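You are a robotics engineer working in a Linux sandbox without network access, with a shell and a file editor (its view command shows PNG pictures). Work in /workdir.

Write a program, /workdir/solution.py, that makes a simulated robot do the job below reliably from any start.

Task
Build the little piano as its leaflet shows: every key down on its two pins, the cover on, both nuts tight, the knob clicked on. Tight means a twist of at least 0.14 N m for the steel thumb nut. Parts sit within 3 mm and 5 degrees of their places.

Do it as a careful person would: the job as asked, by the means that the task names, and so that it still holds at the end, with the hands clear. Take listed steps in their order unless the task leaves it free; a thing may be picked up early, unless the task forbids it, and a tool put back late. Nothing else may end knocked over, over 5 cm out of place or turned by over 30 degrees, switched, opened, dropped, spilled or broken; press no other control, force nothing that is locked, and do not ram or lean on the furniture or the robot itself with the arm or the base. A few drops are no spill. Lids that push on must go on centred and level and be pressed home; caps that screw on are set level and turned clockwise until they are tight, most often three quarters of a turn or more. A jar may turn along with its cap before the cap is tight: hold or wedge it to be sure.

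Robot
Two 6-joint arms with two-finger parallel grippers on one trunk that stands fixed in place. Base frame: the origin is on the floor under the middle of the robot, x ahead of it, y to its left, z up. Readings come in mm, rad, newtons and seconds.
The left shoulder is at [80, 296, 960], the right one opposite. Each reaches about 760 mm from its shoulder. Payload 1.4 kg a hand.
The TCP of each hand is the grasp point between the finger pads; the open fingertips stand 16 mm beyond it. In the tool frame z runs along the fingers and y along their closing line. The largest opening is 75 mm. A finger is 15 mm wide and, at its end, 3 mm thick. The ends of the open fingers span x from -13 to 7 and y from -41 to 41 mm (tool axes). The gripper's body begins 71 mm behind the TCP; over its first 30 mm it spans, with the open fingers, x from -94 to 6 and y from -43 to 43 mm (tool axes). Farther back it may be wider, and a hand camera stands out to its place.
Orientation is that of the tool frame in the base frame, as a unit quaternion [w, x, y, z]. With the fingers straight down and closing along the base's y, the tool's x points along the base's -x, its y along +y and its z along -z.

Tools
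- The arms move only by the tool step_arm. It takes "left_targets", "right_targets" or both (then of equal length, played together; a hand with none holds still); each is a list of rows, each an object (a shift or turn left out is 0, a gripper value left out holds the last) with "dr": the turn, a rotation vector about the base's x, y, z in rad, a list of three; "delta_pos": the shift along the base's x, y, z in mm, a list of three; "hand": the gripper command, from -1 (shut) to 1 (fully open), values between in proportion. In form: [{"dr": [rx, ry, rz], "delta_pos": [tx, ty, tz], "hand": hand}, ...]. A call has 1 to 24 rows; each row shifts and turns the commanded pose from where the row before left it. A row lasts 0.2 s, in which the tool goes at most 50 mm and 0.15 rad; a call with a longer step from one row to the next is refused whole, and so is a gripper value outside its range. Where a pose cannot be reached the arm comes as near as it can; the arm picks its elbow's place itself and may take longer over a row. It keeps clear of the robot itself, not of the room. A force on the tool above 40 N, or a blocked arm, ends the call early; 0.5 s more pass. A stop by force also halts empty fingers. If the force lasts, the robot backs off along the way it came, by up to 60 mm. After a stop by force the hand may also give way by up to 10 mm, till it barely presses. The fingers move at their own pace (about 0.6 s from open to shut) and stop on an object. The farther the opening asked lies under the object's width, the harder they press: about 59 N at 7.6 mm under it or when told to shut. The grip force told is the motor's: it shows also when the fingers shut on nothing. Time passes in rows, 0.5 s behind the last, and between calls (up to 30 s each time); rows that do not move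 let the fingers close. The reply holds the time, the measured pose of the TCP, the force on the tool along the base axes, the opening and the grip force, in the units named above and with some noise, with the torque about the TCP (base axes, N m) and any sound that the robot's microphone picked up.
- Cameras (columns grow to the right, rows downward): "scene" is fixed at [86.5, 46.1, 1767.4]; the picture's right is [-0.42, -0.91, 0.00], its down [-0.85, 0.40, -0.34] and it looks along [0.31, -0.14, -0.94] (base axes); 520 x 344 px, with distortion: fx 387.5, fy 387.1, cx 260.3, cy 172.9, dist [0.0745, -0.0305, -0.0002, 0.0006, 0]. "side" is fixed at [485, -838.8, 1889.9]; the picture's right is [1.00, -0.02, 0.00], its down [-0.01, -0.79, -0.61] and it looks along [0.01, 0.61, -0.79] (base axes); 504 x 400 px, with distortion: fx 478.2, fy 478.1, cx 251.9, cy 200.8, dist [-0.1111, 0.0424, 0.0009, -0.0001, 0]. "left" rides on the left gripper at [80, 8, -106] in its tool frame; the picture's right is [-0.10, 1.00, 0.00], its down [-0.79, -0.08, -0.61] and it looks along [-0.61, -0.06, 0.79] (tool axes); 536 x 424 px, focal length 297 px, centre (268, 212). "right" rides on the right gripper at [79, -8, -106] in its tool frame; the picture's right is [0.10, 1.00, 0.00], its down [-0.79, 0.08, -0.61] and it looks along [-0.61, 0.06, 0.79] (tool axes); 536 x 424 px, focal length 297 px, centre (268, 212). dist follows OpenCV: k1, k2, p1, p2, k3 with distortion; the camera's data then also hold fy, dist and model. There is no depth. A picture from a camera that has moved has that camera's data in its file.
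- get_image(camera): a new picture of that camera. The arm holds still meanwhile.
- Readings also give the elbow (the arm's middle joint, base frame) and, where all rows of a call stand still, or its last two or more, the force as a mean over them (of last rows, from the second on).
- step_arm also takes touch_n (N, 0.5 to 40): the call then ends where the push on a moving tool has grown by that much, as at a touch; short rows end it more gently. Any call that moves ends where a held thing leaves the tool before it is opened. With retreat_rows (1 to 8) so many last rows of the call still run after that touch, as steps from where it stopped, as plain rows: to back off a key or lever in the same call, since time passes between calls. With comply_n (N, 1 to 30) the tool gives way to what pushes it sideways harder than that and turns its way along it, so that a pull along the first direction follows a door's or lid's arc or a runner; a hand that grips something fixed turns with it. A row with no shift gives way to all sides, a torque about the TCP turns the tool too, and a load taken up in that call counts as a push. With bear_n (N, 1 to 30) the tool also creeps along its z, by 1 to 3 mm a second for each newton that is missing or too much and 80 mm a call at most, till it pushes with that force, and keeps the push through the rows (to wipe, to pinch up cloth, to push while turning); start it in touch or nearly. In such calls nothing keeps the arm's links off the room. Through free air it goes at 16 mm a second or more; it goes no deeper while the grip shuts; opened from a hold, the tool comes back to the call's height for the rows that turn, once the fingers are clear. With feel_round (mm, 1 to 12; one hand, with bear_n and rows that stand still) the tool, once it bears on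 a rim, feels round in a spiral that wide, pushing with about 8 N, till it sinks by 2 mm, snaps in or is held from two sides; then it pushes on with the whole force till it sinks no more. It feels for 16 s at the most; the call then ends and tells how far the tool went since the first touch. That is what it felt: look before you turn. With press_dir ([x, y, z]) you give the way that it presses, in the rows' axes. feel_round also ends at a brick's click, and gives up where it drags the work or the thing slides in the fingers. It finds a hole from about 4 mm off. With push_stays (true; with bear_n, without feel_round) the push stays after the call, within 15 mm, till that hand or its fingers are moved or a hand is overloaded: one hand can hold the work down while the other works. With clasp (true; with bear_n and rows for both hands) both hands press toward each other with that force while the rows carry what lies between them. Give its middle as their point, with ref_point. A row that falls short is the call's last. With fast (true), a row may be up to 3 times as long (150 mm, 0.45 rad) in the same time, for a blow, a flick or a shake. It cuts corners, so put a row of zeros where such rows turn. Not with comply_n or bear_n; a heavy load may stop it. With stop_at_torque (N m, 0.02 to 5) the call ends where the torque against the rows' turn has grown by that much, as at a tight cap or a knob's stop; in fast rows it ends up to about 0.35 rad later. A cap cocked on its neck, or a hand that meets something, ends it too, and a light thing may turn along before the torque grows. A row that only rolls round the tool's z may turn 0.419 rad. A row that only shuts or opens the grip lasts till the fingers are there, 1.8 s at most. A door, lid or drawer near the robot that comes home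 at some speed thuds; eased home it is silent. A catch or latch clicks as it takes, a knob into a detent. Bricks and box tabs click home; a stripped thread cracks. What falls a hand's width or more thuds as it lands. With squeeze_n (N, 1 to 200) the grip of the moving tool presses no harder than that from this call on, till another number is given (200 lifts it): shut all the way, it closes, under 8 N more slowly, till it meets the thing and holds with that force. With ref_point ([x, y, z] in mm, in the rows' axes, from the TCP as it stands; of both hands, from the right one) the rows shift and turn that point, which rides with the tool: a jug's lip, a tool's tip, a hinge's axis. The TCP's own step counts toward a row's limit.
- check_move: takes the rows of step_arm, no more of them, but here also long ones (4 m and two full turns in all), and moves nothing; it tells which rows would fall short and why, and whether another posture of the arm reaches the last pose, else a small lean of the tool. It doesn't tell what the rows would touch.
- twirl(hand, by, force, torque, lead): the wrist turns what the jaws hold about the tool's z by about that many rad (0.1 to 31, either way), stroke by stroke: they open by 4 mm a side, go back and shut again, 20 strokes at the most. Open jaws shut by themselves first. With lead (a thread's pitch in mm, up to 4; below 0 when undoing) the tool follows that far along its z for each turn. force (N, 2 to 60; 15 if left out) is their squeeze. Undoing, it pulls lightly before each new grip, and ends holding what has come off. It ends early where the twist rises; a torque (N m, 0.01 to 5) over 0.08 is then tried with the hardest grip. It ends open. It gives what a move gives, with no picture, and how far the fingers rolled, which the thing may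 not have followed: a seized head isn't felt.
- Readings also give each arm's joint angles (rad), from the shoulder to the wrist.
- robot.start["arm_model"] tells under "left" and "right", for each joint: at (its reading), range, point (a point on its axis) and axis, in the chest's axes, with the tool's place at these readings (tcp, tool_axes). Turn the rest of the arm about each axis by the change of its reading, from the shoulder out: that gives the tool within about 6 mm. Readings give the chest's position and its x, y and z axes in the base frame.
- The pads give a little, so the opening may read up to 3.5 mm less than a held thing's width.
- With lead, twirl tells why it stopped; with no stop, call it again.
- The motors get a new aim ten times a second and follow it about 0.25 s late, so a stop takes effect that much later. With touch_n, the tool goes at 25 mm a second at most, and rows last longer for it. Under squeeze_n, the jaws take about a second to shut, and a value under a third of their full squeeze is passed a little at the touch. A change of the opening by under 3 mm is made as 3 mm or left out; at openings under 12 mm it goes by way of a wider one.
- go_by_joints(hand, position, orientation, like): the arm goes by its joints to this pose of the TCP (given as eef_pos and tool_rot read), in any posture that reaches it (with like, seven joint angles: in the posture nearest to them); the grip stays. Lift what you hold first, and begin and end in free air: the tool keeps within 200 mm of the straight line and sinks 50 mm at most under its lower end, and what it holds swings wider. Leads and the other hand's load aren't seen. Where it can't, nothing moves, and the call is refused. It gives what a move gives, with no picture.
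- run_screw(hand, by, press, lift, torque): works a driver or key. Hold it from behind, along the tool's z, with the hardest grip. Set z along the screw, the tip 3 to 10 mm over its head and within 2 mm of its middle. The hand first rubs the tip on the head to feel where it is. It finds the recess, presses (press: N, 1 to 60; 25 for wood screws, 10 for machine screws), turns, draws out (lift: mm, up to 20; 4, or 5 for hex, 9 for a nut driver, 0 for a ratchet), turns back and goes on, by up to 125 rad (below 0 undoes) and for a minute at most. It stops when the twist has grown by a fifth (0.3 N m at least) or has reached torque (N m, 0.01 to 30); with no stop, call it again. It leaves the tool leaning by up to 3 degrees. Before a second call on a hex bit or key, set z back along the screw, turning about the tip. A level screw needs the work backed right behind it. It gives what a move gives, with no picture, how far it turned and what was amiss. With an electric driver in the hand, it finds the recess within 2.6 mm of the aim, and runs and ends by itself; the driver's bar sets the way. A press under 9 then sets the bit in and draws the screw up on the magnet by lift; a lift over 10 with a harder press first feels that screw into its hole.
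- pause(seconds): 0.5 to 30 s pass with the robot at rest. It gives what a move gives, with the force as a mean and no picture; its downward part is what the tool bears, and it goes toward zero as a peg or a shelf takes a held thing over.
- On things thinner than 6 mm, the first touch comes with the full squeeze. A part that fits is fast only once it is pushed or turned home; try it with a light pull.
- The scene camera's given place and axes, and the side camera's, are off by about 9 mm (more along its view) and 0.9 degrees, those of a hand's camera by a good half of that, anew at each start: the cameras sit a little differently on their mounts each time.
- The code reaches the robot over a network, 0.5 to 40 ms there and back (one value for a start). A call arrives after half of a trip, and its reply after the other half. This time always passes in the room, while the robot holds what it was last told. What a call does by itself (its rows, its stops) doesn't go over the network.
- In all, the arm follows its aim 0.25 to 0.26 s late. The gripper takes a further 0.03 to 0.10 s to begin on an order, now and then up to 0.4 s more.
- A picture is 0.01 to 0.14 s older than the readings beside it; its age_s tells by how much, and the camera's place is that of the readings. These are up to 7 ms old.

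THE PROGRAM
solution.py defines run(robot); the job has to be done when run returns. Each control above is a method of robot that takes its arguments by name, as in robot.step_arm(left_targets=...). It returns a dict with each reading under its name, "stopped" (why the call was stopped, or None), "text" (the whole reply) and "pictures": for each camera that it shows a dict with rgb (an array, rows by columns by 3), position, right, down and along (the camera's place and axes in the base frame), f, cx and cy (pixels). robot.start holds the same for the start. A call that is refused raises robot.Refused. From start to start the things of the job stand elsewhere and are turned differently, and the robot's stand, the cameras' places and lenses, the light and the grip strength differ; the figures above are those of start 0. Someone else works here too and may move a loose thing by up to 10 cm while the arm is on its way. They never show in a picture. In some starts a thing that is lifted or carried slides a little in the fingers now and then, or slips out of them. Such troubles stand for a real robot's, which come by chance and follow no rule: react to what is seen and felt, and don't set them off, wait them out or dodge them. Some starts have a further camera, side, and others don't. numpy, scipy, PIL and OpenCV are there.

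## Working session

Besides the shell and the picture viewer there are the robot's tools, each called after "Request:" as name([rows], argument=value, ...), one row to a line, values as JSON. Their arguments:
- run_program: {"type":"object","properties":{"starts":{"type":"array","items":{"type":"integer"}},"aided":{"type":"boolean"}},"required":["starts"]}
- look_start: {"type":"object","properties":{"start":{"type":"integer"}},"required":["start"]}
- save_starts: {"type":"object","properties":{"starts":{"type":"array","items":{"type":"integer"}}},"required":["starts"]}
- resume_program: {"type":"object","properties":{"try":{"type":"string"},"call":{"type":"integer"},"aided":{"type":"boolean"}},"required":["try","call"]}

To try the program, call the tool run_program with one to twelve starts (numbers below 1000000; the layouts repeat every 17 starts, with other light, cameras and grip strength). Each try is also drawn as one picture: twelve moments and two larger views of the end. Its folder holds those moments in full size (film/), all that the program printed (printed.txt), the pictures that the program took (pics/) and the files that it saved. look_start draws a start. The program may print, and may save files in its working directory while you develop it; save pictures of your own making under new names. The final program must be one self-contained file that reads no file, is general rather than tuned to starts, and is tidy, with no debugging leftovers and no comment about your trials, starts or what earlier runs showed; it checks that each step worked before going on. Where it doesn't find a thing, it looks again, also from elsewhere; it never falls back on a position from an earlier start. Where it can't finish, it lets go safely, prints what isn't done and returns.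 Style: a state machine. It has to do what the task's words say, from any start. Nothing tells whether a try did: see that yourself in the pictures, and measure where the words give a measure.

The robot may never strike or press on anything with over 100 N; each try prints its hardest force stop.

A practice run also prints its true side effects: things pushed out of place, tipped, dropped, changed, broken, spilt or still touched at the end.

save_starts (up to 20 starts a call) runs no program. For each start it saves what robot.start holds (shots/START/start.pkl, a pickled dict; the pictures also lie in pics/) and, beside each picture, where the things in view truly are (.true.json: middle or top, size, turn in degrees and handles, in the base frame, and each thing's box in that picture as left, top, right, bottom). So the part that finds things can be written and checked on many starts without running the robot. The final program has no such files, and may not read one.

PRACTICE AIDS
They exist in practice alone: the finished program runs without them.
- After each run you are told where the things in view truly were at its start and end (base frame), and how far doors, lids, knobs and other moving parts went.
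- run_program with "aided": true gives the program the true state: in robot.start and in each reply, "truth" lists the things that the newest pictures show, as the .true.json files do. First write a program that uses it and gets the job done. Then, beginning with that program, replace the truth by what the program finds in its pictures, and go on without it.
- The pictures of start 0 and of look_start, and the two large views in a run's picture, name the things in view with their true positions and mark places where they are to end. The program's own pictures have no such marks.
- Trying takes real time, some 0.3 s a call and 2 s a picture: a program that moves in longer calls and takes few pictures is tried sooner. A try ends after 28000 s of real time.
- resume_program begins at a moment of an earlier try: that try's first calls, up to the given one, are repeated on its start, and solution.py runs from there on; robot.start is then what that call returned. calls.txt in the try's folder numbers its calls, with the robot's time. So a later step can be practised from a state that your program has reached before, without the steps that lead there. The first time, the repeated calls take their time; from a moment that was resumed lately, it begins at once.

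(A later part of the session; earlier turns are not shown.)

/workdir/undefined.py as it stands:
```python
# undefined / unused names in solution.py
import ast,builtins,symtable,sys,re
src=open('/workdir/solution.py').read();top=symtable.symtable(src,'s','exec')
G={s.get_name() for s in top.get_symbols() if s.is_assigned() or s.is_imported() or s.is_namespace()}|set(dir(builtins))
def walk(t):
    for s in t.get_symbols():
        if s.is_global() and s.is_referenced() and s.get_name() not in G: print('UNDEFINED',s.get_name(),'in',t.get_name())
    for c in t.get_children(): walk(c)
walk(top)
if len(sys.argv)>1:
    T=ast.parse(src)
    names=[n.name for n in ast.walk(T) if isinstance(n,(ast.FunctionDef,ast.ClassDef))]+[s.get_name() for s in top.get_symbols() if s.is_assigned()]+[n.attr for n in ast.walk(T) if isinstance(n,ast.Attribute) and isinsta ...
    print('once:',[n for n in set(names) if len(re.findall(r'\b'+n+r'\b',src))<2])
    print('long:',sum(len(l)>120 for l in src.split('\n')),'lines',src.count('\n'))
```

```bash
cd /workdir && cat src/g_plan.py
```

```text
# --------------------------------------------------------------------------
# The leaflet's steps, the ways to hold each part, and which of them will do
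# --------------------------------------------------------------------------
# A part meets its pins, stud or shaft `catch` mm over its seat and is let go `drop` mm over it.
Step = namedtuple("Step", "shape seat catch drop")
STEPS = (
    [Step(shape, pose((x, PIN_ROW, BOARD)), PIN_TOP - BOARD, 9.0)
     for shape, x in zip((KEY_C, KEY_D, KEY_E, KEY_C, KEY_D, KEY_D, KEY_E, KEY_TOP), WHITE_X)]
    + [Step(BLACK, pose((x, PIN_ROW, BOARD)), PIN_TOP - BOARD, 8.0) for x in BLACK_X]
    + [Step(COVER, pose((0, STUDS[0][1], TOWER - 11)), STUD_TOP - TOWER, 5.0)]
    + [Step(NUT, pose((*stud, TOWER + 3)), STUD_TOP - TOWER - 3, 7.5) for stud in STUDS]
    + [Step(KNOB, pose((*SHAFT, CHEEK + 1)), SHAFT_TOP - CHEEK - 1, 0.7)])

# A grip is the tool's pose in the thing's frame as the fingers shut, and once they have turned
# the thing square. Only an exact one serves to seat a part.
GRIP = np.dtype([("pose", float, (4, 4)), ("square", float, (4, 4)),
                 ("width", float), ("cost", float), ("exact", bool)])
PITCHES = {-15: 0.6, 0: 0.2, 12: 0.0, 24: 0.1, 35: 0.5, 45: 1.5}
ROUND_PITCHES = {-42: 2.5, -30: 1.5, -15: 0.6, 0: 0.0, 15: 0.2, 30: 0.5, 45: 1.5}
ALONG_X, ALONG_Y = (0, 180), (90, -90)
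PLAY_TO_PICK, PLAY_TO_SEAT = 14.0, 7.0
# An elbow that is straighter than this (rad) is too unsteady to seat a part.
LEAST_BEND = 0.37
SPINS = np.array([0, 40, -40, 20, -20, 60, -60, 80, -80]) * DEG
ELBOW_ROOM = Shape("elbow room", [(-130, -130, 0, 130, 130, 1)])


def grips_at(place, width, headings, cost=0.0, pitches=PITCHES, exact=40, roll=0):
    """Grips with the fingertips at a place; up to the pitch `exact` they serve to seat the part."""
    grips = []
    for heading, (pitch, dislike), side in itertools.product(headings, pitches.items(), {roll, -roll}):
        rotation = tool_turn(heading * DEG, pitch * DEG)
        lowest = (FINGER[2:4] * (1, 0, 1) @ rotation[2]).min()
        pad = rotation @ (0, 0, 9) * (1, 1, 0)
        square = pose(place - pad - lowest * UP, rotation)
        centre = place + 3 * UP
        rolled = pose(centre, tool_turn(heading * DEG, pitch * DEG, side * DEG) @ rotation.T) @ shifted(square, -centre)
        grips.append((rolled, square, width, cost + dislike, abs(pitch) <= exact and not roll))
    return np.array(grips, GRIP)


def white_grips(shape):
    left, right = shape.boxes[1, :, 0]
    return [grips_at(((left + right) / 2, -42, 5), right - left, ALONG_Y),
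            grips_at((0, -84, 5), 20, ALONG_Y, 0.7),
            grips_at(((left + right) / 2, 11, 4), right - left, ALONG_Y, 1.2, exact=-1),
            grips_at((0, -92, 4), 20, [90], 1.2, {48: 2.0}),
            grips_at(((left + right) / 2, 12, 4), right - left, [-90], 1.2, {48: 2.0}),
            grips_at(((left + right) / 2, -42, 6.5), right - left, ALONG_Y, 2.0, roll=14)]


def white_hooks(shape):
    left, right = shape.boxes[1, :, 0]
    middle = (left + right) / 2
    return [(0, -100, 0, -1), (middle, 20, 0, 1), (0, -88, 0, 0), (middle, 4, 0, 0), (10, -88, 1, 0), (-10, -88, -1, 0),
            (right, -40, 1, 0), (left, -40, -1, 0), (right, 8, 1, 0), (left, 8, -1, 0)]


def round_hooks(radius):
    return [(*(radius * out), *out) for out in turn(2, np.arange(0, 360, 12) * DEG)[:, :2, 0]]


GRIPS = {shape: np.concatenate(grips) for shape, grips in {
    **{shape: white_grips(shape) for shape in WHITES},
    BLACK: [grips_at((0, -38, 6), 10.2, ALONG_Y), grips_at((0, -54, 6), 10.2, ALONG_Y, 0.5),
            grips_at((0, 10, 4), 10.2, ALONG_Y, 0.8, exact=-1),
            grips_at((0, -40, 7), 10.2, ALONG_Y, 1.5, roll=15), grips_at((0, -40, 10), 10.2, ALONG_Y, 2.5, roll=28),
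            grips_at((0, -42.8, 13.5), 38.6, ALONG_X, 1.5, ROUND_PITCHES, exact=-1)],
    COVER: [grips_at((x, 0, 6), 50, ALONG_X, abs(x) / 80, exact=40 if abs(x) < 70 else -1)
            for x in (-95, -62, -21, 10, 62, 95)],
    NUT: [grips_at((0, 0, 4), 20.6, [0], pitches=ROUND_PITCHES, exact=0)],
    KNOB: [grips_at((0, 0, 4), 22, [0], pitches=ROUND_PITCHES, exact=15)],
    CASE: [grips_at((x, y, z), width, ALONG_Y, cost)
           for x, width in ((-103.6, 36.8), (96.6, 22.8)) for y, z, cost in ((100, 30, 0), (6, 15, 0))]
    + [grips_at((x, 103, 28.5), 50, ALONG_X, 0.3) for x in (-110, 96)]
    + [grips_at((x, 125.35, 28), 5.3, ALONG_X, 0.5) for x in (-60, 60)]
    + [grips_at((*stud, 44), 20.6, ALONG_Y, 3.0) for stud in STUDS],
}.items()}

# Where shut fingertips slide a part: x, y and the outward normal of its edge; with none they rub on its top.
HOOKS = {**{shape: white_hooks(shape) for shape in WHITES},
         BLACK: [(0, -63, 0, -1), (0, 20, 0, 1), (0, 4, 0, 0), (5.1, 10, 1, 0), (-5.1, 10, -1, 0)],
         COVER: [(x, 25 * side, 0, side) for x in (-97, -50, 0, 50, 97) for side in (1, -1)]
         + [(107 * side, y, side, 0) for y in (-19, 0, 19) for side in (1, -1)]
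         + [(x, 0, 0, 0) for x in (-96, -76, 0, 76, 96)],
         NUT: round_hooks(10.5), KNOB: round_hooks(11)}
# How the fingers stand there: whereto they tilt, counted from the arm's heading, by how much, and their spin.
TOUCH_TURNS = np.array([(swing, tilt, spin) for tilt in (-50, -35, -20, 0, 20, 35, 44, 51, 57)
                        for swing in ((0, 30, -30, 60, -60) if tilt < 0 else (0, 12, -12, 24, -24, 40, -40) if tilt else (0,))
                        for spin in (0, 45, -45, 70, -70, 90, -90)]) * DEG

# A way to hold a thing: an arm, the tool's pose in the thing's frame, and the number of the grip.
Hold = namedtuple("Hold", "arm pose number")
# A way to slide a thing: a hold at a point of it, the shift, the thing's likely path and the parts in that path.
Pull = namedtuple("Pull", "hold point shift path blockers rubs")


class Planner:
    def __init__(self, bench):
        self.bench, self.arms, self.hooked = bench, bench.arms, []
        self.corners, self.area = [], None

    def widen_area(self):
        """Takes the table to be free and sound wherever the kit has been seen to lie, and in between."""
        self.corners += [carry(t.pose, t.shape.outline(5))[:, :2] for t in self.bench.things if t.sightings]
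        self.area = ConvexHull(np.vstack(self.corners)).equations

    @staticmethod
    def tools(arm, shape, at, phase="pose", spins=SPINS):
        """Tool poses by pose, grip and, for a round thing, by how it is taken to be turned."""
        at = np.reshape(at, (-1, 1, 4, 4))
        if not shape.turns:
            heading = np.arctan2(*(at[:, 0, :2, 3] - arm.kinematics.base[:2]).T[::-1])
            at = pose(at[..., :3, 3], turn(2, heading[:, None] + spins))
        return at[:, None] @ GRIPS[shape][phase][:, None]

    @staticmethod
    def strain(arm, tools, least=0.05):
        """A cost for poses, and those over them, that leave the joints little room."""
        room = np.minimum(*(arm.model.angles_for(at)[1] for at in (tools, over(tools, 40))))
        return np.where(room > least, 0.12 / np.maximum(room, least), np.inf)

    def costs(self, arm, shape, at, solids, play, phase="pose", spins=SPINS):
        """The cost of each grip on a thing among solids, and the tool pose for it."""
        tools, grips = self.tools(arm, shape, at, phase, spins)[0], GRIPS[shape]
        costs = self.strain(arm, tools)
        for width in np.unique(grips["width"]):
            which = np.isfinite(costs) & (grips["width"] == width)[:, None]
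            if which.any():
                opening, above = min(width + play, OPEN), arm.model.angles_for(over(tools[which], 20))[0]
                _, wide, near = self.bench.clearance(arm, tools[which], opening, solids)
                wide = np.minimum(wide, self.bench.trunk_gap(arm, above, opening))
                closeness = 1 / np.maximum(near, 1) + 6 / np.maximum(wide, 6)
                costs[which] += np.where((wide > 6) & (near > 0.7), closeness, np.inf)
        costs += 0.01 * np.arange(costs.shape[1])
        return costs.min(1) + grips["cost"], tools[np.arange(len(tools)), costs.argmin(1)]

    def pick_costs(self, arm, thing, at=None, phase="pose"):
        solids = self.bench.solids([] if thing is self.bench.case else [thing])
        costs, tools = self.costs(arm, thing.shape, thing.pose if at is None else at, solids, PLAY_TO_PICK, phase)
        for hold in thing.failed_holds if at is None else ():
            if hold.arm is arm and hold.number is not None:
                costs += 2.5 * (GRIPS[thing.shape]["pose"][:, :3, 2] @ GRIPS[thing.shape]["pose"][hold.number, :3, 2] > 0.99)
        return costs, tools

    def seat_costs(self, arm, step, case=None):
        case = self.bench.case.pose if case is None else case
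        before = STEPS[:[s is step for s in STEPS].index(True)]
        solids = [(CASE, case)] + [(s.shape, case @ s.seat) for s in before]
        costs, tools = self.costs(arm, step.shape, case @ shifted(step.seat, step.drop * UP), solids, PLAY_TO_SEAT,
                                  spins=SPINS[:3] if step.shape is NUT else SPINS)
        bend = arm.model.angles_for(over(tools, 40))[0][:, 2] - arm.kinematics.straight
        return np.where(GRIPS[step.shape]["exact"] & (bend > LEAST_BEND), costs, np.inf), tools

    def can_seat(self, step, case=None):
        return any(np.isfinite(self.seat_costs(arm, step, case)[0]).any() for arm in self.arms)

    def direct(self, step, things):
        """The cheapest thing and hold that go straight to the seat, or None."""
        best = np.inf, None
        for arm in self.arms:
            seating = self.seat_costs(arm, step)[0]
            for thing in things if np.isfinite(seating).any() else ():
                costs, tools = self.pick_costs(arm, thing)
                k = np.argmin(costs + 2 * seating)
                if costs[k] + 2 * seating[k] < best[0]:
                    hold = Hold(arm, inv(thing.pose) @ tools[k], k)
                    best = costs[k] + 2 * seating[k], (thing, hold)
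        return best[1]

    def inside(self, shape, poses, margin=0.0):
        """Which poses keep the shape on the patch of table where the kit lay."""
        return (carry(poses, shape.outline())[..., :2] @ self.area[:, :2].T + self.area[:, 2] < margin).all((1, 2))

    def in_the_way(self, thing, paths, margin):
        """For each path of the thing: which loose parts it would touch, and whether it is open at all."""
        others = [t for t in self.bench.parts if t.loose and t is not thing]
        walls = self.bench.fixtures() + [(t.shape, t.pose) for t in [self.bench.case] if t is not thing]
        touched = []
        for solid in [(t.shape, t.pose) for t in others] + walls:
            gaps = outline_gaps(thing.shape, paths, [solid])
            touched.append(gaps[:, 1:].min(1) < np.minimum(margin, gaps[:, 0] - 0.5))
        touched = np.array(touched).T
        return [list(itertools.compress(others, row)) for row in touched], ~touched[:, len(others):].any(1)

    def free_spots(self, thing, keep_off=()):
        """Poses on the table that are clear of all else, and what it costs to take the thing to each."""
        shape, rng = thing.shape, self.bench.rng
        middles = np.c_[rng.uniform((150, -650), (650, 650), (6000, 2)), np.full(6000, TABLE)]
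        spots = pose(middles, turn(2, rng.uniform(-math.pi, math.pi, 6000))) @ pose(-shape.middle)
        spots = spots[self.inside(shape, spots)]
        lying = [(t.shape, t.pose) for t in self.bench.things if t.loose and t is not thing]
        gaps = outline_gaps(shape, spots, lying + self.bench.fixtures() + list(keep_off))
        spots, gaps = spots[gaps > 12][:500], np.minimum(gaps[gaps > 12][:500], 40)
        return spots, 25 / gaps + np.linalg.norm(spots[:, :3, 3] - thing.pose[:3, 3], axis=1) / 400

    def resting_spot(self, arm):
        """A free spot where the arm can lay down what it holds, or None."""
        thing = arm.held
        spots, costs = self.free_spots(thing)
        tools = spots @ inv(thing.grip)
        _, wide, near = self.bench.clearance(arm, tools, min(arm.width + PLAY_TO_PICK, OPEN), self.bench.solids([thing]))
        costs = np.where((wide > 6) & (near > 3), costs + self.strain(arm, tools), np.inf)
        return spots[costs.argmin()] if np.isfinite(costs).any() else None

    def ferry(self, thing, step=None, keep_off=()):
        """A hold and a free spot to which it takes the thing, from where it best goes on to its seat."""
        shape, picks = thing.shape, [self.pick_costs(arm, thing) for arm in self.arms]
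        if not any(np.isfinite(costs).any() for costs, _ in picks):
            return None
        spots, total = self.free_spots(thing, keep_off)
        strains = [self.strain(arm, self.tools(arm, shape, spots, "square"), 0.12).min(2) for arm in self.arms]
        there = np.hstack([strain + costs for strain, (costs, _) in zip(strains, picks)]).min(1)
        wanted = [2 * self.seat_costs(arm, step)[0] if step else GRIPS[shape]["cost"] for arm in self.arms]
        onward = np.minimum(np.hstack([s + w for s, w in zip(strains, wanted)]).min(1), 20)
        total += there + onward - np.isfinite(np.hstack(strains)).mean(1)
        for i in np.argsort(total)[:min(40, np.isfinite(total).sum())]:
            layings = [self.pick_costs(arm, thing, spots[i], "square") for arm in self.arms]
            if onward[i] < 20 and min((costs + w).min() for (costs, _), w in zip(layings, wanted)) > onward[i] + 1.5:
                continue
            both = np.array([pick[0] + laying[0] for pick, laying in zip(picks, layings)])
            side, k = np.unravel_index(both.argmin(), both.shape)
            if np.isfinite(both[side, k]):
                hold = Hold(self.arms[side], inv(thing.pose) @ picks[side][1][k], k)
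                return hold, layings[side][1][k] @ inv(squared(shape, hold))
        return None

    def touch(self, arm, thing, hook):
        """The best hold of the shut fingertips at a hook: its cost, the hold, the point and the normal."""
        point = carry(thing.pose, (*hook[:2], 10 if thing.shape is COVER or not any(hook[2:]) else 5))
        normal, heading = thing.pose[:3, :2] @ hook[2:], math.atan2(*(point - arm.kinematics.base)[1::-1])
        swings, tilts, spins = TOUCH_TURNS.T
        rotations = turn(2, heading + swings) @ turn(1, -tilts) @ turn(2, spins - swings * (tilts < 0)) @ FINGERS_DOWN
        tools, slopes = fingertips_at(point, rotations, normal), overhang(rotations, normal)
        edge = np.cross(UP, normal)
        tools = shifted(tools, (6 * (slopes < 1) * (rotations[..., 2] @ edge))[:, None] * edge)
        costs = self.strain(arm, tools, 0.01)
        usable = np.isfinite(costs) & (slopes < (np.inf if thing.shape.turns else 0.6))
        _, wide, near = self.bench.clearance(arm, tools[usable], SHUT, self.bench.solids([thing]))
        usable[usable] = (wide > 4) & (near > 2)
        costs = np.minimum(costs, 1.5) + 0.5 * tilts ** 2 + 0.1 * np.abs(spins) + 0.3 * np.abs(swings) + slopes
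        costs[~usable] = np.inf
        return costs.min(), Hold(arm, inv(thing.pose) @ tools[costs.argmin()], None), point, normal

    def neighbours(self, thing):
        """The loose parts close beside a thing, the nearest first."""
        gaps = {t: outline_gaps(thing.shape, thing.pose[None], [(t.shape, t.pose)])[0]
                for t in self.bench.parts if t.loose and t is not thing}
        return sorted((t for t in gaps if gaps[t] < 60), key=gaps.get)

    def remoteness(self, shape, poses):
        """How far a thing's middle and its nearest corner lie from the arms, and how deep by the trunk."""
        points = carry(poses, np.vstack([shape.middle, shape.outline()]))[..., :2]
        far = np.array([np.linalg.norm(points - arm.kinematics.base[:2], axis=-1) for arm in self.arms])
        far = ((far[..., 0] + far[..., 1:].min(-1)) / 2).min(0)
        return np.maximum(far - 480, 0) + 2 * np.maximum(240 - points[:, 0, 0], 0)

    def fetch(self, thing):
        """The best pull for a part that no grip reaches, or None."""
        best = np.inf, None
        for arm, hook in itertools.product(self.arms, HOOKS[thing.shape]):
            cost, hold, point, normal = self.touch(arm, thing, hook)
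            if np.isinf(cost):
                continue
            if normal.any():
                ways = turn(2, np.array([0, 20, -20]) * DEG * thing.shape.turns) @ -normal
            else:
                ways = turn(2, np.arange(0, 360, 20) * DEG)[:, :, 0]
            pulls = np.concatenate([45 * ways, 80 * ways])
            paths, shifts = trails(thing, point, pulls), slides(thing, np.c_[pulls, 0 * pulls[:, 0]], 7)
            blockers, is_open = self.in_the_way(thing, np.concatenate([paths, shifts], 1), 8)
            tools = (shifts[:, 2::2] @ hold.pose).reshape(-1, 4, 4)
            _, wide, near = self.bench.clearance(arm, tools, SHUT, self.bench.solids([thing]))
            is_open &= ((wide > 2) & (near > 4)).reshape(len(pulls), -1).all(1)
            onward = np.min([(self.strain(a, self.tools(a, thing.shape, paths[:, -1])).min(2)
                              + GRIPS[thing.shape]["cost"]).min(1) for a in self.arms], 0)
            gain = self.remoteness(thing.shape, thing.pose[None]) - self.remoteness(thing.shape, paths[:, -1])
            costs = cost + np.minimum(onward, 5) - gain / 15 + 6 * (gain < 5) + [1.5 * len(b) for b in blockers]
            costs += 4 * (not normal.any()) + 2 * sum(np.linalg.norm(point - p) < 8 for p in self.hooked)
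            costs[~(is_open & self.inside(thing.shape, paths[:, -1], 25))] = np.inf
            i = costs.argmin()
            if costs[i] < best[0]:
                best = costs[i], Pull(hold, point, pulls[i], paths[i], blockers[i], not normal.any())
        return best[1]

    def straightening(self, key):
        """A hold beside the front of a seated white key and the push that sets it straight, or None."""
        cost, hold, _, normal = min((self.touch(arm, key, (10, -88, 1, 0)) for arm in self.arms), key=lambda t: t[0])
        return (hold, -(8 + 88 * key.lean) * normal) if np.isfinite(cost) else None

    def case_move(self, needed, later):
        """A short path for the case to where the needed steps, and most later ones, can be done; and the parts in its way."""
        case, shifts = self.bench.case, np.arange(-180, 181, 20)
        moves = np.array(list(itertools.product(shifts, shifts, [0], np.arange(-45, 46, 15) * DEG)))
        moves = moves[self.inside(CASE, slides(case, moves, 2)[:, 1], 15)]
        ends = slides(case, moves, 2)[:, 1]
        strain = np.array([self.seat_strain(step, ends) for step in needed + later])
        moves, strain = (a[np.isfinite(strain[:len(needed)]).all(0)] for a in (moves, strain.T))
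        cost = np.linalg.norm(moves * (1, 1, 0, 130), axis=1) / 60 + 4 * np.minimum(strain, 1.5).max(1)
        cost += 4 * np.isinf(strain).sum(1)
        order = np.argsort(cost)[:250]
        paths = slides(case, moves[order], 7)
        blockers, is_open = self.in_the_way(case, paths, 15)
        cost = cost[order] + [1.5 * len(things) for things in blockers]
        for i in np.argsort(cost):
            if is_open[i] and all(self.can_seat(step, paths[i, -1]) for step in needed):
                return paths[i], blockers[i]
        return None

    def seat_strain(self, step, cases):
        """The least strain of seating a part, reach alone considered, for many poses of the case."""
        grips = GRIPS[step.shape]
        return np.min([np.where(grips["exact"] & (grips["cost"] < 1), self.strain(
            arm, self.tools(arm, step.shape, cases @ step.seat, spins=SPINS[:3]), 0.12).min(2), np.inf).min(1) for arm in self.arms], 0)

    def case_hold(self, path):
        """The hold that takes the case farthest along a path, and the pose that it gets to."""
        case, best = self.bench.case, (np.inf, None)
        heading = unit(carry(path[-1], CASE.middle) - case.middle)
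        for arm in self.arms:
            costs, tools = self.pick_costs(arm, case)
            for k in np.nonzero(np.isfinite(costs))[0]:
                hold = Hold(arm, inv(case.pose) @ tools[k], k)
                along = path @ hold.pose
                free = np.isfinite(self.strain(arm, along)) & (self.bench.clearance(arm, along, OPEN)[1] > 0)
                last = np.argmin(np.r_[free, False]) - 1
                lever = tools[k, :3, 3] - case.middle
                cost = costs[k] - last + abs(np.cross(lever, heading)[2]) / 80 - lever @ heading / 200
                if last > 0 and cost < best[0]:
                    best = cost, (hold, path[last])
        return best[1]


def squared(shape, hold):
    """The tool's pose in the frame of a held thing, once the fingers have turned it square."""
    grip = GRIPS[shape][hold.number]
    return hold.pose @ inv(grip["pose"]) @ grip["square"]


def slides(thing, moves, count):
    """Paths on which a thing shifts, and turns about its middle, by each move (x, y, 0, yaw)."""
    moves = moves[:, None] * np.linspace(0, 1, count)[:, None]
    return pose(thing.middle + moves[..., :3], turn(2, moves[..., 3])) @ shifted(thing.pose, -thing.middle)


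def trails(thing, point, pulls, count=7):
    """Paths on which a thing slides and swings as a point of it is led along each of the pulls."""
    lever, swing, paths = (point - thing.middle) * (1, 1, 0), np.zeros(len(pulls)), []
    inertia = (np.ptp(thing.shape.outline(), axis=0) ** 2).sum() / 12 + lever @ lever
    for share in np.linspace(0, 1, count):
        paths.append(pose(point + share * pulls, turn(2, swing)) @ shifted(thing.pose, -point))
        swing = swing + np.cross(turn(2, swing) @ lever, pulls)[:, 2] / inertia / (count - 1)
    return np.stack(paths, 1)


def outline_gaps(shape, poses, solids):
    """The least gap between the outline of a shape, at many poses, and those of the solids."""
    def gaps(points, t, outline):
        return box_distance(carry(t, points)[..., :2], outline[None, ::2, :2]).min(-1)

    return np.min([np.minimum(gaps(shape.rim(15), inv(at) @ poses, solid.outline()),
                              gaps(solid.outline(), inv(poses) @ at, shape.outline())) for solid, at in solids], 0)
```

```bash
cd /workdir && cat src/h_skills.py
```

```text
# --------------------------------------------------------------------------
# What the hands do with a part
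# --------------------------------------------------------------------------
AIMED_TWIST, LEAST_TWIST = 0.24, 0.18
RUNNING_SQUEEZE = 30
NUT_GRIP_HEIGHT = 21.0
NUT_OPENING = 38.0
SNAP_FORCE = 32.0


class Hands:
    def __init__(self, bench):
        self.bench = bench

    # ---- taking and laying down ------------------------------------------
    def reach_for(self, thing, hold, opening, leeway=7):
        """Brings the fingers over a thing, checking by eye that it lies as planned."""
        bench, arm, planned = self.bench, hold.arm, thing.pose
        bench.travel(arm, over(planned @ hold.pose, 40), opening)
        seen = thing in bench.look(arm, wanted=thing)[1]
        if seen or not thing.misses:
            if np.abs(carry(thing.pose, thing.shape.outline()) - carry(planned, thing.shape.outline())).max() > leeway:
                raise Trouble(f"the {thing.shape.name} does not lie as planned")
            arm.move(over(thing.pose @ hold.pose, 20), 5, rest=2)
            seen = thing in bench.look(arm, wanted=thing)[1] or seen and not thing.misses
        if not seen:
            raise Lost(thing)

    def shut_on(self, thing, hold, at):
        """Lowers the fingers beside a thing at a pose and grips it; returns its pose in the tool frame."""
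        arm, width = hold.arm, GRIPS[thing.shape]["width"][hold.number]
        if not arm.descend(at @ hold.pose):
            raise Trouble(f"the fingers did not get down beside the {thing.shape.name}")
        opening = arm.width
        arm.set_width(0, squeeze_n=FULL_SQUEEZE)
        if not width - 4 < arm.width < width + 2:
            found = arm.width
            arm.set_width(opening)
            raise Trouble(f"the grip on the {thing.shape.name} is {found:.0f} mm wide")
        miss = inv(hold.pose) @ inv(at) @ arm.tool
        miss[1, 3] = 0
        return inv(squared(thing.shape, hold) @ miss)

    def grasp(self, thing, hold):
        self.reach_for(thing, hold, min(GRIPS[thing.shape]["width"][hold.number] + PLAY_TO_PICK, OPEN))
        try:
            return self.shut_on(thing, hold, thing.pose)
        except Trouble:
            thing.doubt(4, 4 * DEG)
            raise

    def pick(self, thing, hold):
        hold.arm.take(thing, self.grasp(thing, hold))
        hold.arm.rise(22, 6)
        self.look(hold.arm, first=True)

    def look(self, arm, first=False):
        """Looks at the bench and at the held part: first for how it lies in the fingers, then for whether it slid."""
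        thing, view = arm.held, self.bench.photograph(arm)
        guess, to_part = inv(arm.model.mount()) @ thing.grip, adjoint(inv(thing.grip) @ pose((0, 0, 9)))
        if thing.shape.turns:
            near, far = spread_of((1.2, 0.4, 0.8), (0.01, 0.02, 0.01)), spread_of((5, 0.6, 5), (0.015, 0.2, 0.015))
        else:
            near, far = spread_of((1.2, 0.4, 0.6), 0.003), spread_of((2, 0.6, 4), 0.003)
        fit, slid = (view.fit(thing.shape, guess, to_part @ spread @ to_part.T) for spread in (near / (1 if first else 30), far))
        if slid and trust(slid) > max(trust(fit) + 0.25 if fit else 0, 0.72):
            thing.grip = arm.model.mount() @ slid.pose
        elif first and fit and trust(fit) > 0.45:
            thing.grip = arm.model.mount() @ fit.pose
        return self.bench.look(arm, view)[1]

    @staticmethod
    def let_go(arm, play=PLAY_TO_SEAT):
        """Opens a little and draws the fingers straight up."""
        arm.held = None
        arm.set_width(min(arm.width + play, OPEN))
        arm.rise(28)

    def lay(self, arm, spot):
        thing = arm.held
        self.bench.travel(arm, over(spot @ inv(thing.grip), 25))
        self.look(arm)
        arm.descend(shifted(spot @ inv(thing.grip), -0.5 * UP))
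        if (arm.tool - spot @ inv(thing.grip))[2, 3] > 6:
            arm.relax()
            raise Trouble(f"the {thing.shape.name} did not get down to the table")
        thing.lay(thing.pose, 2, 2 * DEG)
        self.let_go(arm, PLAY_TO_PICK)
        self.bench.look(arm)

    # ---- seating ---------------------------------------------------------
    def over_seat(self, arm, step, height, offset=(0, 0)):
        """The tool pose that holds the part at a height over its seat."""
        place = pose((*offset, height), turn(2, arm.seat_yaw))
        return self.bench.case.pose @ step.seat @ place @ inv(arm.held.grip)

    def passing_lean(self, step):
        """The turn on its pins that lets a key pass the white keys beside it."""
        leans = [key.lean for key in self.bench.marks if abs(key.seat[0, 3] - step.seat[0, 3]) < PITCH + 1]
        if not leans:
            return 0.0
        if step.shape is BLACK:
            return np.clip(np.mean(leans), -KEY_PLAY, KEY_PLAY)
        return np.clip((leans[0] + 0.3 * DEG) / (2 if step.shape is KEY_TOP else 1), 0, KEY_PLAY)

    def bring(self, arm, step, offset):
        """Brings the held part close over its seat and looks at both; the cover first peeks past it."""
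        bench = self.bench
        for height, aside in ((30, 56), (14, 40), (12, 0)) if step.shape is COVER else ((30, 0), (14, 0)):
            goals = np.array([self.over_seat(arm, step, step.catch + h, np.add(offset, (0, share * aside)))
                              for share in (-1, -0.65, 0.7, 0) for h in (height, 12)])
            room, wide, _ = bench.clearance(arm, goals, arm.width, (), arm.load())
            if room.max() < 0:
                raise Trouble(f"the seat of the {step.shape.name} is out of reach in this grip")
            goal = goals[np.argmax((room > 0) * (1 + (wide > 3)))]
            if np.linalg.norm((goal - arm.tool)[:2, 3]) > 65 or (goal[:3, :3] * arm.tool[:3, :3]).sum() < 2.95:
                bench.travel(arm, goal)
            else:
                arm.move(goal, 5, rest=2)
            if bench.case not in self.look(arm) and bench.case.misses:
                raise Lost(bench.case)
            if step.shape in KEYS:
                arm.seat_yaw = self.passing_lean(step)

    def off_seat(self, thing, step):
        """How far the bores of a part lie beside their places, and how high over them."""
        bores = step.shape.bores
        error = carry(thing.pose, bores) - carry(self.bench.case.pose @ step.seat, bores)
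        return np.linalg.norm(error[:, :2], axis=1).max(), error[:, 2].max()

    def thread(self, arm, step):
        """Lowers the held part over its pins, studs or shaft till they guide it."""
        guided = step.catch - min(4.0, (step.catch - step.drop) / 2)
        down = min(step.drop + 2, guided)
        for attempt, offset in enumerate(((0, 0), (0, 0), (0.8, 0), (-0.8, 0), (0, 0.8))):
            self.bring(arm, step, offset)
            arm.descend(self.over_seat(arm, step, step.drop, offset), step.catch - step.drop)
            for radius in (3.0, 5.0, None):
                self.look(arm)
                beside, height = self.off_seat(arm.held, step)
                if beside > 4.5 or height < down or radius is None:
                    break
                if height > guided:
                    arm.orbit(radius)
                else:
                    arm.rock(arm.held.pose[:3, 3], 2.5 * DEG if step.shape is not COVER else 0.7 * DEG)
                arm.descend(self.over_seat(arm, step, step.drop, offset), step.catch + 5)
            if beside < 3.5 and height < (down if attempt < 2 else guided):
                if step.shape in WHITES and arm.seat_yaw > 0.5 * DEG:
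                    arm.nudge(NOWHERE, -1.3 * arm.seat_yaw * UP, arm.held.pose[:3, 3])
                return
            arm.relax()
            arm.rise(step.catch + 20 - height, 4)
            self.bench.unsettle()
        raise Trouble(f"the {step.shape.name} does not go into its seat")

    def press_down(self, thing, hold):
        """Presses the shut fingertips on a part on the case; returns how high it lies over its seat."""
        arm = hold.arm
        spot = carry(thing.pose, (*carry(hold.pose, (0, 0, 9))[:2], thing.shape.height))
        goal = fingertips_at(spot, (thing.pose @ hold.pose)[:3, :3])
        arm.set_width(0)
        for radius in (3.0, 4.5, None):
            arm.move(shifted(goal, 15 * UP), 4, rest=1)
            arm.glide(shifted(goal, min(arm.pressing, 0) * UP - arm.give(3.5) * UP), 2.5, rest=2)
            height = (arm.tool - goal)[2, 3]
            if height < 2 or radius is None:
                break
            arm.orbit(radius)
        arm.move(shifted(goal, 38 * UP), 6, rest=2)
        return height

    def measure(self, arm, view, thing):
        """How far the bores of a part on the case are seen from their places; None if it is not seen."""
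        guess = inv(arm.camera) @ thing.pose
        tilt = 0.03 if thing.shape.turns else 0.003
        fit = view.fit(thing.shape, guess, spread_of((0.6, 0.6, 4), (tilt, tilt, tilt / 3)),
                       self.bench.hiding(arm.camera, [thing]))
        if not fit or trust(fit) < 0.5:
            return None
        return np.linalg.norm(carry(fit.pose, thing.shape.bores) - carry(guess, thing.shape.bores), axis=1).max()

    def snap_on(self, arm):
        """Pushes the held knob down, harder and harder, till it is heard to snap."""
        while not any(sound in arm.sounds for sound in ("snap", "click")):
            if arm.force[2] > SNAP_FORCE or -arm.lead[2] > arm.give(SNAP_FORCE + 4):
                break
            if not arm.nudge(-arm.give(2.5) * UP, rest=2):
                break
        arm.play(list(np.linspace(arm.aim, arm.stance.q, 5)[1:]), rest=1)
        return any(sound in arm.sounds for sound in ("snap", "click"))

    # ---- screwing --------------------------------------------------------
    def sweep(self, arm, nut):
        """Upright tool poses round a nut, clockwise as far as there is room, and which of them is the present one."""
        centre = carry(nut.pose, NUT_GRIP_HEIGHT * UP)
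        heading = math.atan2(*(centre - arm.kinematics.base)[1::-1])
        tools = pose(centre, tool_turn(heading + np.arange(120, -121, -7.5) * DEG))
        room, wide, _ = self.bench.clearance(arm, tools, NUT_OPENING)
        now = np.argmax(tools[:, :3, 0] @ arm.tool[:3, 0])
        shut_off = np.r_[-1, np.nonzero((room < 0.07) | (wide < 4))[0], len(tools)]
        first, last = shut_off[shut_off < now].max() + 1, shut_off[shut_off > now].min()
        return tools[first:last], now - first

    def wrench(self, arm, nut, angle, idle):
        """Turns the gripped nut on by small steps, at most by an angle; returns the twist that it took."""
        arm.set_width(0, squeeze_n=FULL_SQUEEZE)
        readings, twists = [0.0, 0.0], []
        for _ in range(int(angle / (1.5 * DEG))):
            arm.nudge(NOWHERE, -1.5 * DEG * UP, nut.middle)
            readings.append(arm.torque[2] - idle)
            twists.append(np.mean(readings[-3:]))
            if twists[-1] > AIMED_TWIST or len(twists) > 10 and twists[-1] < twists[-9] + 0.02:
                break
        return max(twists)

    def screw(self, arm, nut):
        """Turns a nut that the fingers hold on its stud clockwise, stroke by stroke, till it is tight."""
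        turned, idle, snug, stop = 0.0, [0.04], False, 0.12
        for _ in range(70):
            tools, now = self.sweep(arm, nut)
            arm.set_width(0, squeeze_n=RUNNING_SQUEEZE)
            if not 17 < arm.width < 23:
                raise Trouble(f"the grip on the nut is {arm.width:.0f} mm wide")
            start, twist = arm.stance.q[5], 0.0
            if not snug:
                tools[:, 2, 3] = arm.tool[2, 3] - arm.give(2.5)
                free = arm.play(list(arm.model.angles_for(tools[now + 1:])[0]), rest=1, stop_at_torque=stop)
                snug = not free or arm.torque[2] > np.median(idle) + 0.07
                idle += [arm.torque[2]] if free else []
            left = (len(tools) - 1 - now) * 7.5 * DEG - (start - arm.stance.q[5])
            if snug and left > 40 * DEG:
                twist, snug, stop = self.wrench(arm, nut, left, np.median(idle)), False, stop + 0.02
            turned += start - arm.stance.q[5]
            arm.relax()
            arm.set_width(NUT_OPENING, squeeze_n=FULL_SQUEEZE)
            if twist > LEAST_TWIST or turned > 24 * math.pi:
                return twist > LEAST_TWIST
            self.bench.look(arm)
            tools, now = self.sweep(arm, nut)
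            arm.play(list(arm.model.angles_for(tools[:now + 1][::-1])[0]), rest=1)
        return False

    # ---- sliding ---------------------------------------------------------
    def slide_case(self, hold, goal):
        """Takes the case by a wall and slides it over the table."""
        arm, case = hold.arm, self.bench.case
        grip = self.grasp(case, hold)
        for _ in range(14):
            at = arm.tool @ grip
            shift, spin = (goal @ inv(grip) - arm.tool)[:3, 3] * (1, 1, 0), wrap(yaw_of(goal) - yaw_of(at))
            far = np.linalg.norm(shift) + 100 * abs(spin)
            if far < 8 or np.linalg.norm(arm.lead) > 45:
                break
            share = min(1, 25 / far)
            if not arm.glide(pose(arm.tool[:3, 3] + share * shift, turn(2, share * spin) @ arm.tool[:3, :3]), 4):
                break
        arm.relax()
        case.lay(arm.tool @ grip, 4, 3 * DEG)
        self.let_go(arm, PLAY_TO_PICK)
        self.bench.check_case()

    def push(self, thing, hold, shift):
        """Hooks the shut fingertips behind a part, or sets them on it, and leads them along a level shift."""
        arm = hold.arm
        self.reach_for(thing, hold, 0.0, 20)
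        goal = shifted(thing.pose @ hold.pose, shift)
        arm.descend(thing.pose @ hold.pose)
        for _ in range(4 + int(np.linalg.norm(shift) / 12)):
            rest = (goal - arm.tool)[:3, 3]
            far = np.linalg.norm(rest[:2])
            if far < 2.5:
                break
            lift = max(rest[2], min(arm.pressing - arm.give(2.0), 3))
            arm.glide(shifted(arm.tool, np.r_[rest[:2] * min(1, 15 / far), lift]), 3)
        arm.relax()
        arm.rise(40, 6)
```

```bash
cd /workdir && cat src/i_machine.py; cat exp/go.py; cat build.sh
```

```text
# --------------------------------------------------------------------------
# The state machine
# --------------------------------------------------------------------------
class State(enum.Enum):
    ORIENT = "learn where the case and the arms are"
    SURVEY = "find the parts"
    CHOOSE = "choose the next move"
    MOVE_CASE = "slide the case within reach"
    FERRY = "carry a part to a handier spot"
    FETCH = "draw a part within reach"
    STRAIGHTEN = "push a white key out of the last one's room"
    MOUNT = "pick up the next part"
    SET_DOWN = "let a key or the cover down on its seat"
    SETTLE = "press it down and feel that it is home"
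    LIFT_OFF = "take a part that stuck off again"
    TIGHTEN = "screw a nut tight"
    PRESS = "press the knob home"
    PUT_BACK = "lay a held part down again"
    FIND_CASE = "find the case again"
    FINISH = "let go, clear the hands and tell what is not done"
    END = "end"


class Assembly:
    def __init__(self, robot):
        self.bench = Bench(robot)
        self.hands, self.planner = Hands(self.bench), Planner(self.bench)
        self.count = self.moves = self.troubles = 0
        self.plan = self.focus = self.failure = None
        self.stuck_at = 0.0

    @property
    def step(self):
        return STEPS[self.count]

    def run(self, state=State.ORIENT):
        while state is not State.END:
            try:
                state = getattr(self, state.name.lower())()
            except Trouble as trouble:
                state = self.recover(state, trouble)

    def orient(self):
        bench = self.bench
        bench.find_case()
        for arm in sorted(bench.arms, key=lambda a: np.linalg.norm(a.kinematics.base - bench.case.middle)):
            if not bench.calibrate(arm):
                raise Trouble(f"the {arm.side} hand's camera does not show the case")
            bench.scene_error = bench.case.pose @ inv(bench.as_pictured)
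        bench.shots = None
        return State.SURVEY

    def survey(self):
        self.bench.survey(self.focus)
        self.planner.widen_area()
        return State.CHOOSE

    def choose(self):
        if self.count == len(STEPS):
            return State.FINISH
        planner, step = self.planner, self.step
        self.moves += 1
        if self.moves > 30:
            raise Trouble(f"no move brings the {step.shape.name} to its seat")
        if fallen := [t for t in self.bench.parts if t.askew and t.sightings]:
            return self.choose_relocation(fallen[:1], step if fallen[0].shape is step.shape else None)
        if not planner.can_seat(step):
            return self.choose_case_move([step])
        if step.shape is COVER and self.moves < 8:
            for later in STEPS[self.count + 1:]:
                with contextlib.suppress(Trouble):
                    if not planner.can_seat(later):
                        return self.choose_case_move([step, later])
        if step.shape is KEY_TOP and (key := self.bench.marks[-1]).lean > 1.1 * DEG and self.moves < 12:
            if plan := planner.straightening(key):
                self.plan = key, *plan
                return State.STRAIGHTEN
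        things = [t for t in self.bench.parts if t.loose and t.shape is step.shape and t.sightings]
        if not things:
            raise Trouble(f"no {step.shape.name} was found")
        if plan := planner.direct(step, things):
            self.plan = plan
            return State.MOUNT
        return self.choose_relocation(things, step)

    def choose_case_move(self, needed):
        move = self.planner.case_move(needed, STEPS[self.count + 1:])
        if move is None:
            raise Trouble(f"the seat of the {self.step.shape.name} is out of reach")
        path, blockers = move
        if blockers:
            return self.choose_relocation(blockers, None, [(CASE, at) for at in path])
        self.plan = self.planner.case_hold(path)
        if self.plan is None:
            raise Trouble("the case is out of reach")
        return State.MOVE_CASE

    def choose_relocation(self, things, step, keep_off=(), depth=2):
        """Carries one of the things elsewhere, or hooks it, or first clears away what hinders that."""
        for thing in things:
            if plan := self.planner.ferry(thing, step, keep_off):
                self.plan = thing, *plan
                return State.FERRY
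        for thing in things if depth else ():
            pull = self.planner.fetch(thing)
            if (pull is None or pull.rubs) and (neighbours := self.planner.neighbours(thing)):
                with contextlib.suppress(Trouble):
                    return self.choose_relocation(neighbours, None, [(ELBOW_ROOM, pose(thing.middle))], 0)
            if pull and pull.blockers:
                return self.choose_relocation(pull.blockers, None, [(thing.shape, at) for at in pull.path], depth - 1)
            if pull:
                self.plan = thing, pull.hold, pull.shift, pull.path
                self.planner.hooked.append(pull.point)
                return State.FETCH
        raise Trouble(f"the {things[0].shape.name} is out of reach")

    def move_case(self):
        self.hands.slide_case(*self.plan)
        return State.CHOOSE

    def ferry(self):
        thing, hold, spot = self.plan
        self.hands.pick(thing, hold)
        self.hands.lay(hold.arm, spot)
        return State.CHOOSE

    def fetch(self):
        thing, hold, pull, path = self.plan
        self.hands.push(thing, hold, pull)
        self.forget(thing)
        self.focus = carry(path[len(path) // 2], thing.shape.middle)
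        self.bench.hints += [(thing.shape, at) for at in path[::3]]
        return State.SURVEY

    def straighten(self):
        self.hands.push(*self.plan)
        self.bench.unsettle()
        self.bench.look(self.plan[1].arm)
        return State.CHOOSE

    def mount(self):
        thing, hold = self.plan
        self.hands.pick(thing, hold)
        if not thing.shape.turns:
            costs, tools = self.planner.seat_costs(hold.arm, self.step)
            hold.arm.seat_yaw = yaw_of(inv(self.bench.case.pose) @ tools[costs.argmin()] @ inv(hold.pose))
        return {NUT: State.TIGHTEN, KNOB: State.PRESS}.get(thing.shape, State.SET_DOWN)

    def put_on_case(self, thing):
        thing.holder.held = None
        thing.sit(self.bench.case, self.step.seat)

    def forget(self, thing):
        """Strikes out a part, so that the next survey looks for it, first where it last was."""
        self.focus = thing.middle * (1, 1, 0) + TABLE * UP
        self.bench.parts.remove(thing)
        if thing.holder:
            thing.holder.held = None

    def step_done(self):
        self.count, self.moves, self.troubles, self.plan = self.count + 1, 0, 0, None
        return State.CHOOSE

    def set_down(self):
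        thing, hold = self.plan
        self.hands.thread(hold.arm, self.step)
        self.put_on_case(thing)
        self.hands.let_go(hold.arm)
        return State.SETTLE

    def settle(self):
        (thing, hold), bench = self.plan, self.bench
        height = self.hands.press_down(thing, hold)
        if height < -4:
            raise Dropped(thing)
        bench.unsettle()
        view, _ = bench.look(hold.arm)
        if thing.shape is COVER:
            height = max(height, (self.hands.measure(hold.arm, view, thing) or 0) - 2)
        if height >= 2:
            self.stuck_at = height
            return State.LIFT_OFF
        if thing.shape is not BLACK:
            bench.marks.append(thing)
            bench.look(hold.arm, view)
        return self.step_done()

    def lift_off(self):
        thing, hold = self.plan
        arm, at = hold.arm, shifted(thing.pose, max(self.stuck_at, self.step.drop) * UP)
        arm.move(shifted(at @ hold.pose, 20 * UP), 5, width=arm.held_width + PLAY_TO_SEAT + 3, rest=2)
        arm.take(thing, self.hands.shut_on(thing, hold, at))
        arm.rise(25, 4)
        raise Trouble(f"the {thing.shape.name} stuck {self.stuck_at:.0f} mm over its seat")

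    def tighten(self):
        nut, hold = self.plan
        if hold.arm.held:
            self.hands.thread(hold.arm, self.step)
            self.put_on_case(nut)
        tight = self.hands.screw(hold.arm, nut)
        hold.arm.rise(28)
        off = self.hands.measure(hold.arm, self.bench.look(hold.arm)[0], nut)
        if not tight or (off or 0) > 5.5:
            raise Trouble("the nut does not get tight on the cover")
        return self.step_done()

    def press(self):
        knob, hold = self.plan
        self.hands.thread(hold.arm, self.step)
        if not self.hands.snap_on(hold.arm):
            hold.arm.rise(25, 4)
            raise Trouble("the knob does not click on")
        self.put_on_case(knob)
        self.hands.let_go(hold.arm, PLAY_TO_PICK)
        return self.step_done()

    def put_back(self):
        for arm in self.bench.arms:
            if arm.held:
                spot = self.planner.resting_spot(arm)
                if spot is None:
                    raise Trouble(f"there is no room to lay the {arm.held.shape.name} down")
                self.hands.lay(arm, spot)
        return State.FINISH if self.failure else State.CHOOSE

    def find_case(self):
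        self.bench.find_case()
        self.bench.check_case()
        return State.PUT_BACK

    def finish(self):
        for arm in sorted(self.bench.arms, key=lambda a: not a.held):
            with contextlib.suppress(Trouble):
                if arm.held:
                    arm.glide(shifted(arm.tool, (TABLE + 12 - arm.tool[2, 3]) * UP), 4, touch_n=6)
            with contextlib.suppress(Trouble):
                if arm.held:
                    self.hands.let_go(arm, PLAY_TO_PICK)
                self.bench.park(arm)
        if self.count < len(STEPS):
            print(f"Stopped because {self.failure}. Not done:", ", ".join(s.shape.name for s in STEPS[self.count:]))
        return State.END

    def recover(self, state, trouble):
        """Chooses the state that mends a trouble, or gives up after too many in one step."""
        bench, thing = self.bench, getattr(trouble, "thing", None)
        holding = any(arm.held for arm in bench.arms)
        self.troubles += 1
        if self.troubles > 14:
            return State.FINISH
        if self.troubles > (2 if state is State.ORIENT else 10) or state is State.TIGHTEN and not holding:
            self.failure = self.failure or trouble
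        if state in (State.ORIENT, State.SURVEY) and not self.failure:
            return state
        if state in (State.MOUNT, State.FERRY, State.SET_DOWN, State.TIGHTEN, State.PRESS):
            self.plan[0].failed_holds.append(self.plan[1])
        if thing and (thing is bench.case or state is State.STRAIGHTEN) and not self.failure:
            return State.FIND_CASE
        if thing in bench.parts:
            self.forget(thing)
        if any(arm.held for arm in bench.arms):
            return State.PUT_BACK
        if self.failure:
            return State.FINISH
        if state in (State.SETTLE, State.LIFT_OFF) and not thing:
            return State.SETTLE
        return State.SURVEY if thing or state is State.CHOOSE else State.CHOOSE


def run(robot):
    Assembly(robot).run()
import glob as _glob,re as _re
def _wrap(cls,name,after=None,before=None):
    f=getattr(cls,name)
    def g(self,*a,**k):
        if before: before(self,*a,**k)
        r=f(self,*a,**k)
        if after: after(self,r,*a,**k)
        return r
    g.__name__=name;setattr(cls,name,g)
def tw(d): return np.r_[d[:3],d[3:]/DEG].round(1)
def rel(b,t,seat): return tw(pose_twist(inv(b.case.pose@seat)@t.pose))
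def desc(h): return f'{h.arm.side[0].upper()} at {h.pose[:3,3].round()} yaw {yaw_of(h.pose@pose((0,0,0),FINGERS_DOWN))/DEG:.0f} tilt {180-tilt_of(h.pose)/DEG:.0f}'
def keep(m,state):
    if REC.off: return
    if _N in DROP and time.time()-REC.t0>3600: raise RuntimeError('time')
    t=REC.pause(seconds=.5)['time_s'];n=REC.base+len(REC.log)-1;m.state=state
    _P(open(f'ck{n}_{t:.2f}.pkl','wb')).dump(m);say(f'== ck {n}',state.name,m.count)
    open('notes.txt','w').write('\n'.join(REC.notes))
def planned(m,r):
    p=m.plan
    if r in(State.MOUNT,State.FERRY,State.FETCH,State.STRAIGHTEN): say(r.name,p[0].shape.name,p[0].middle[:2].round(),round(yaw_of(p[0].pose)/DEG),desc(p[1]),p[2].round() if r in(State.FETCH,State.STRAIGHTEN) else carry(p[2],p[0].shape.middle)[:2].round() if r is State.FERRY else '')
    elif r is State.MOVE_CASE: say(r.name,m.bench.case.middle[:2].round(),round(yaw_of(m.bench.case.pose)/DEG),'to',carry(p[1],CASE.middle)[:2].round(),round(yaw_of(p[1])/DEG),desc(p[0]))
_wrap(Assembly,'choose',planned,lambda m:keep(m,State.CHOOSE))
_wrap(Assembly,'tighten',None,lambda m:keep(m,State.TIGHTEN))
_wrap(Assembly,'press',None,lambda m:keep(m,State.PRESS))
_wrap(Assembly,'recover',None,lambda m,s,t:say('TROUBLE',s.name,m.count,t))
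_wrap(Bench,'survey',lambda b,r,*a,**k:say('survey',r,[s.name for s in b.missing()],len(b.parts)))
_wrap(Bench,'calibrate',lambda b,r,a:say('calibrated',r,a.side,(b.belief.mean[a.model.offset]/DEG).round(1)))
_wrap(Hands,'grasp',lambda h,r,t,hold:say('  grasp w',hold.arm.width,'off',(inv(t.pose)@hold.arm.tool-hold.pose)[:3,3].round(1)))
def pre(h,a,**k): h.g0=a.held.grip
def post(h,r,a,**k):
    b=h.bench;say('   held',tw(pose_twist(inv(h.g0)@a.held.grip)) if a.held.grip is not h.g0 else '=',a.width,'case' if b.case in r else '-',len(r))
_wrap(Hands,'look',post,pre)
_wrap(Hands,'bring',lambda h,r,a,s,o:say('  lean',a.seat_yaw/DEG,np.array([k.lean/DEG for k in h.bench.marks]).round(1)) if s.shape in KEYS else 0)
_wrap(Assembly,'settle',lambda m,r:say('  leans',np.array([k.lean/DEG for k in m.bench.marks]).round(1)))
_wrap(Hands,'off_seat',lambda h,r,t,s:say('  height',rel(h.bench,t,s.seat),np.round(r,1),t.holder.lead.round(1)))
_wrap(Hands,'measure',lambda h,r,*a:say('  measure',r))
_wrap(Hands,'slide_case',lambda h,r,*a:say('  case',h.bench.case.middle[:2].round(),round(yaw_of(h.bench.case.pose)/DEG)))
_wrap(Hands,'push',lambda h,r,t,*a:say('  pushed'))
_wrap(Hands,'lay',lambda h,r,*a:say('  laid'))
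_wrap(Hands,'press_down',lambda h,r,*a:say('  touch',r))
_wrap(Arm,'orbit',lambda a,r,x:say('   orbit',x))
_wrap(Arm,'rock',lambda a,r,*x:say('   rock'))
_wrap(Hands,'snap_on',lambda h,r,a:say('  snap',r,a.sounds))
_wrap(Hands,'wrench',lambda h,r,a,n,x,i:say('  wrench',r,'idle',i,[o[a.side+'_wrist_torque'][2] for _,_,o in REC.log[-14:] if a.side+'_wrist_torque' in o],a.sounds))
_wrap(Hands,'screw',lambda h,r,a,n:say('  screw',r,a.sounds))
def resume(robot):
    REC.base=0
    if robot.start['time_s']<.01: return None
    f=max(_glob.glob(f"/workdir/runs/*/ck*_{robot.start['time_s']:.2f}.pkl"),key=os.path.getmtime);REC.base=int(_re.findall(r'ck(\d+)',f)[0]);say('resumed',f)
    return restore(f)
SKIP=(69,);DROP=(68,69,74)
_N=int(_re.findall(r'start(\d+)',os.getcwd()+'start0')[0]);_rng=np.random.default_rng(_N)
def drop_tests():
    fly,play,survey,choose=Bench.fly,Arm.play,Bench.survey,Assembly.choose
    def fly2(b,arm,goal,width=None):
        arm.letgo=bool(arm.held) and _rng.random()<(.8 if _N in SKIP else .6)
        try: fly(b,arm,goal,width)
        finally: arm.letgo=False
    def play2(a,angles,width=None,rest=0,**o):
        if not getattr(a,'letgo',0) or not 6<len(angles)<25: return play(a,angles,width,rest,**o)
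        k=int(_rng.integers(2,len(angles)-2));head=len(a.rows_through(angles[:k]));rows=a.rows_through(angles[:k+3]);rows[head]['hand']=float(min(2*(a.width+16)/OPEN-1,1))
        for j in range(0,len(rows),24): a.read(a.robot.step_arm(**{a.side+'_targets':rows[j:j+24]}))
        a.aim=angles[k+2];t=a.held;at=a.model.tool(Stance(angles[k],0.))@t.grip
        say('DROPTEST',t.shape.name,(carry(at,t.shape.middle)-TABLE*UP).round(),k,len(angles));raise Dropped(t)
    def survey2(b,lost_at=None,views=30):
        r=survey(b,lost_at,views if lost_at is None else 7)
        if not r and lost_at is not None:
            for s in b.missing(): say('GIVEUP',s.name);STOCK[s]-=1
        say('  askew',[(t.shape.name,t.middle.round(),round(tilt_of(t.pose)/DEG)) for t in b.parts if t.askew])
        return r
    def choose2(m):
        while m.count<17 and not any(t.loose and t.shape is m.step.shape for t in m.bench.parts): m.step_done()
        return choose(m)
    Bench.fly,Arm.play,Bench.survey,Assembly.choose=fly2,play2,survey2,choose2
def main(robot):
    m=resume(robot)
    if _N in DROP: drop_tests()
    if m is None: m=Assembly(robot);m.state=State.ORIENT;m.count=13*(_N in SKIP)
    try: m.run(m.state)
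    finally: say('END count',m.count,'troubles',m.troubles,loud=True)
#!/bin/bash
# build.sh [exp/main.py]: dev build with recorder; no argument: the final program
cd /workdir
if [ -z "$1" ]; then cat src/*.py > solution.py; else cat src/*.py exp/rec.py "$@" > solution.py; fi
python undefined.py
```

```bash
cd /workdir && sed -i 's/^SKIP=(69,);DROP=(68,69,74)/SKIP=();DROP=()/' exp/go.py && ./build.sh exp/go.py && rm -rf src024 && cp -r src src024
```

```text
(no output)
```

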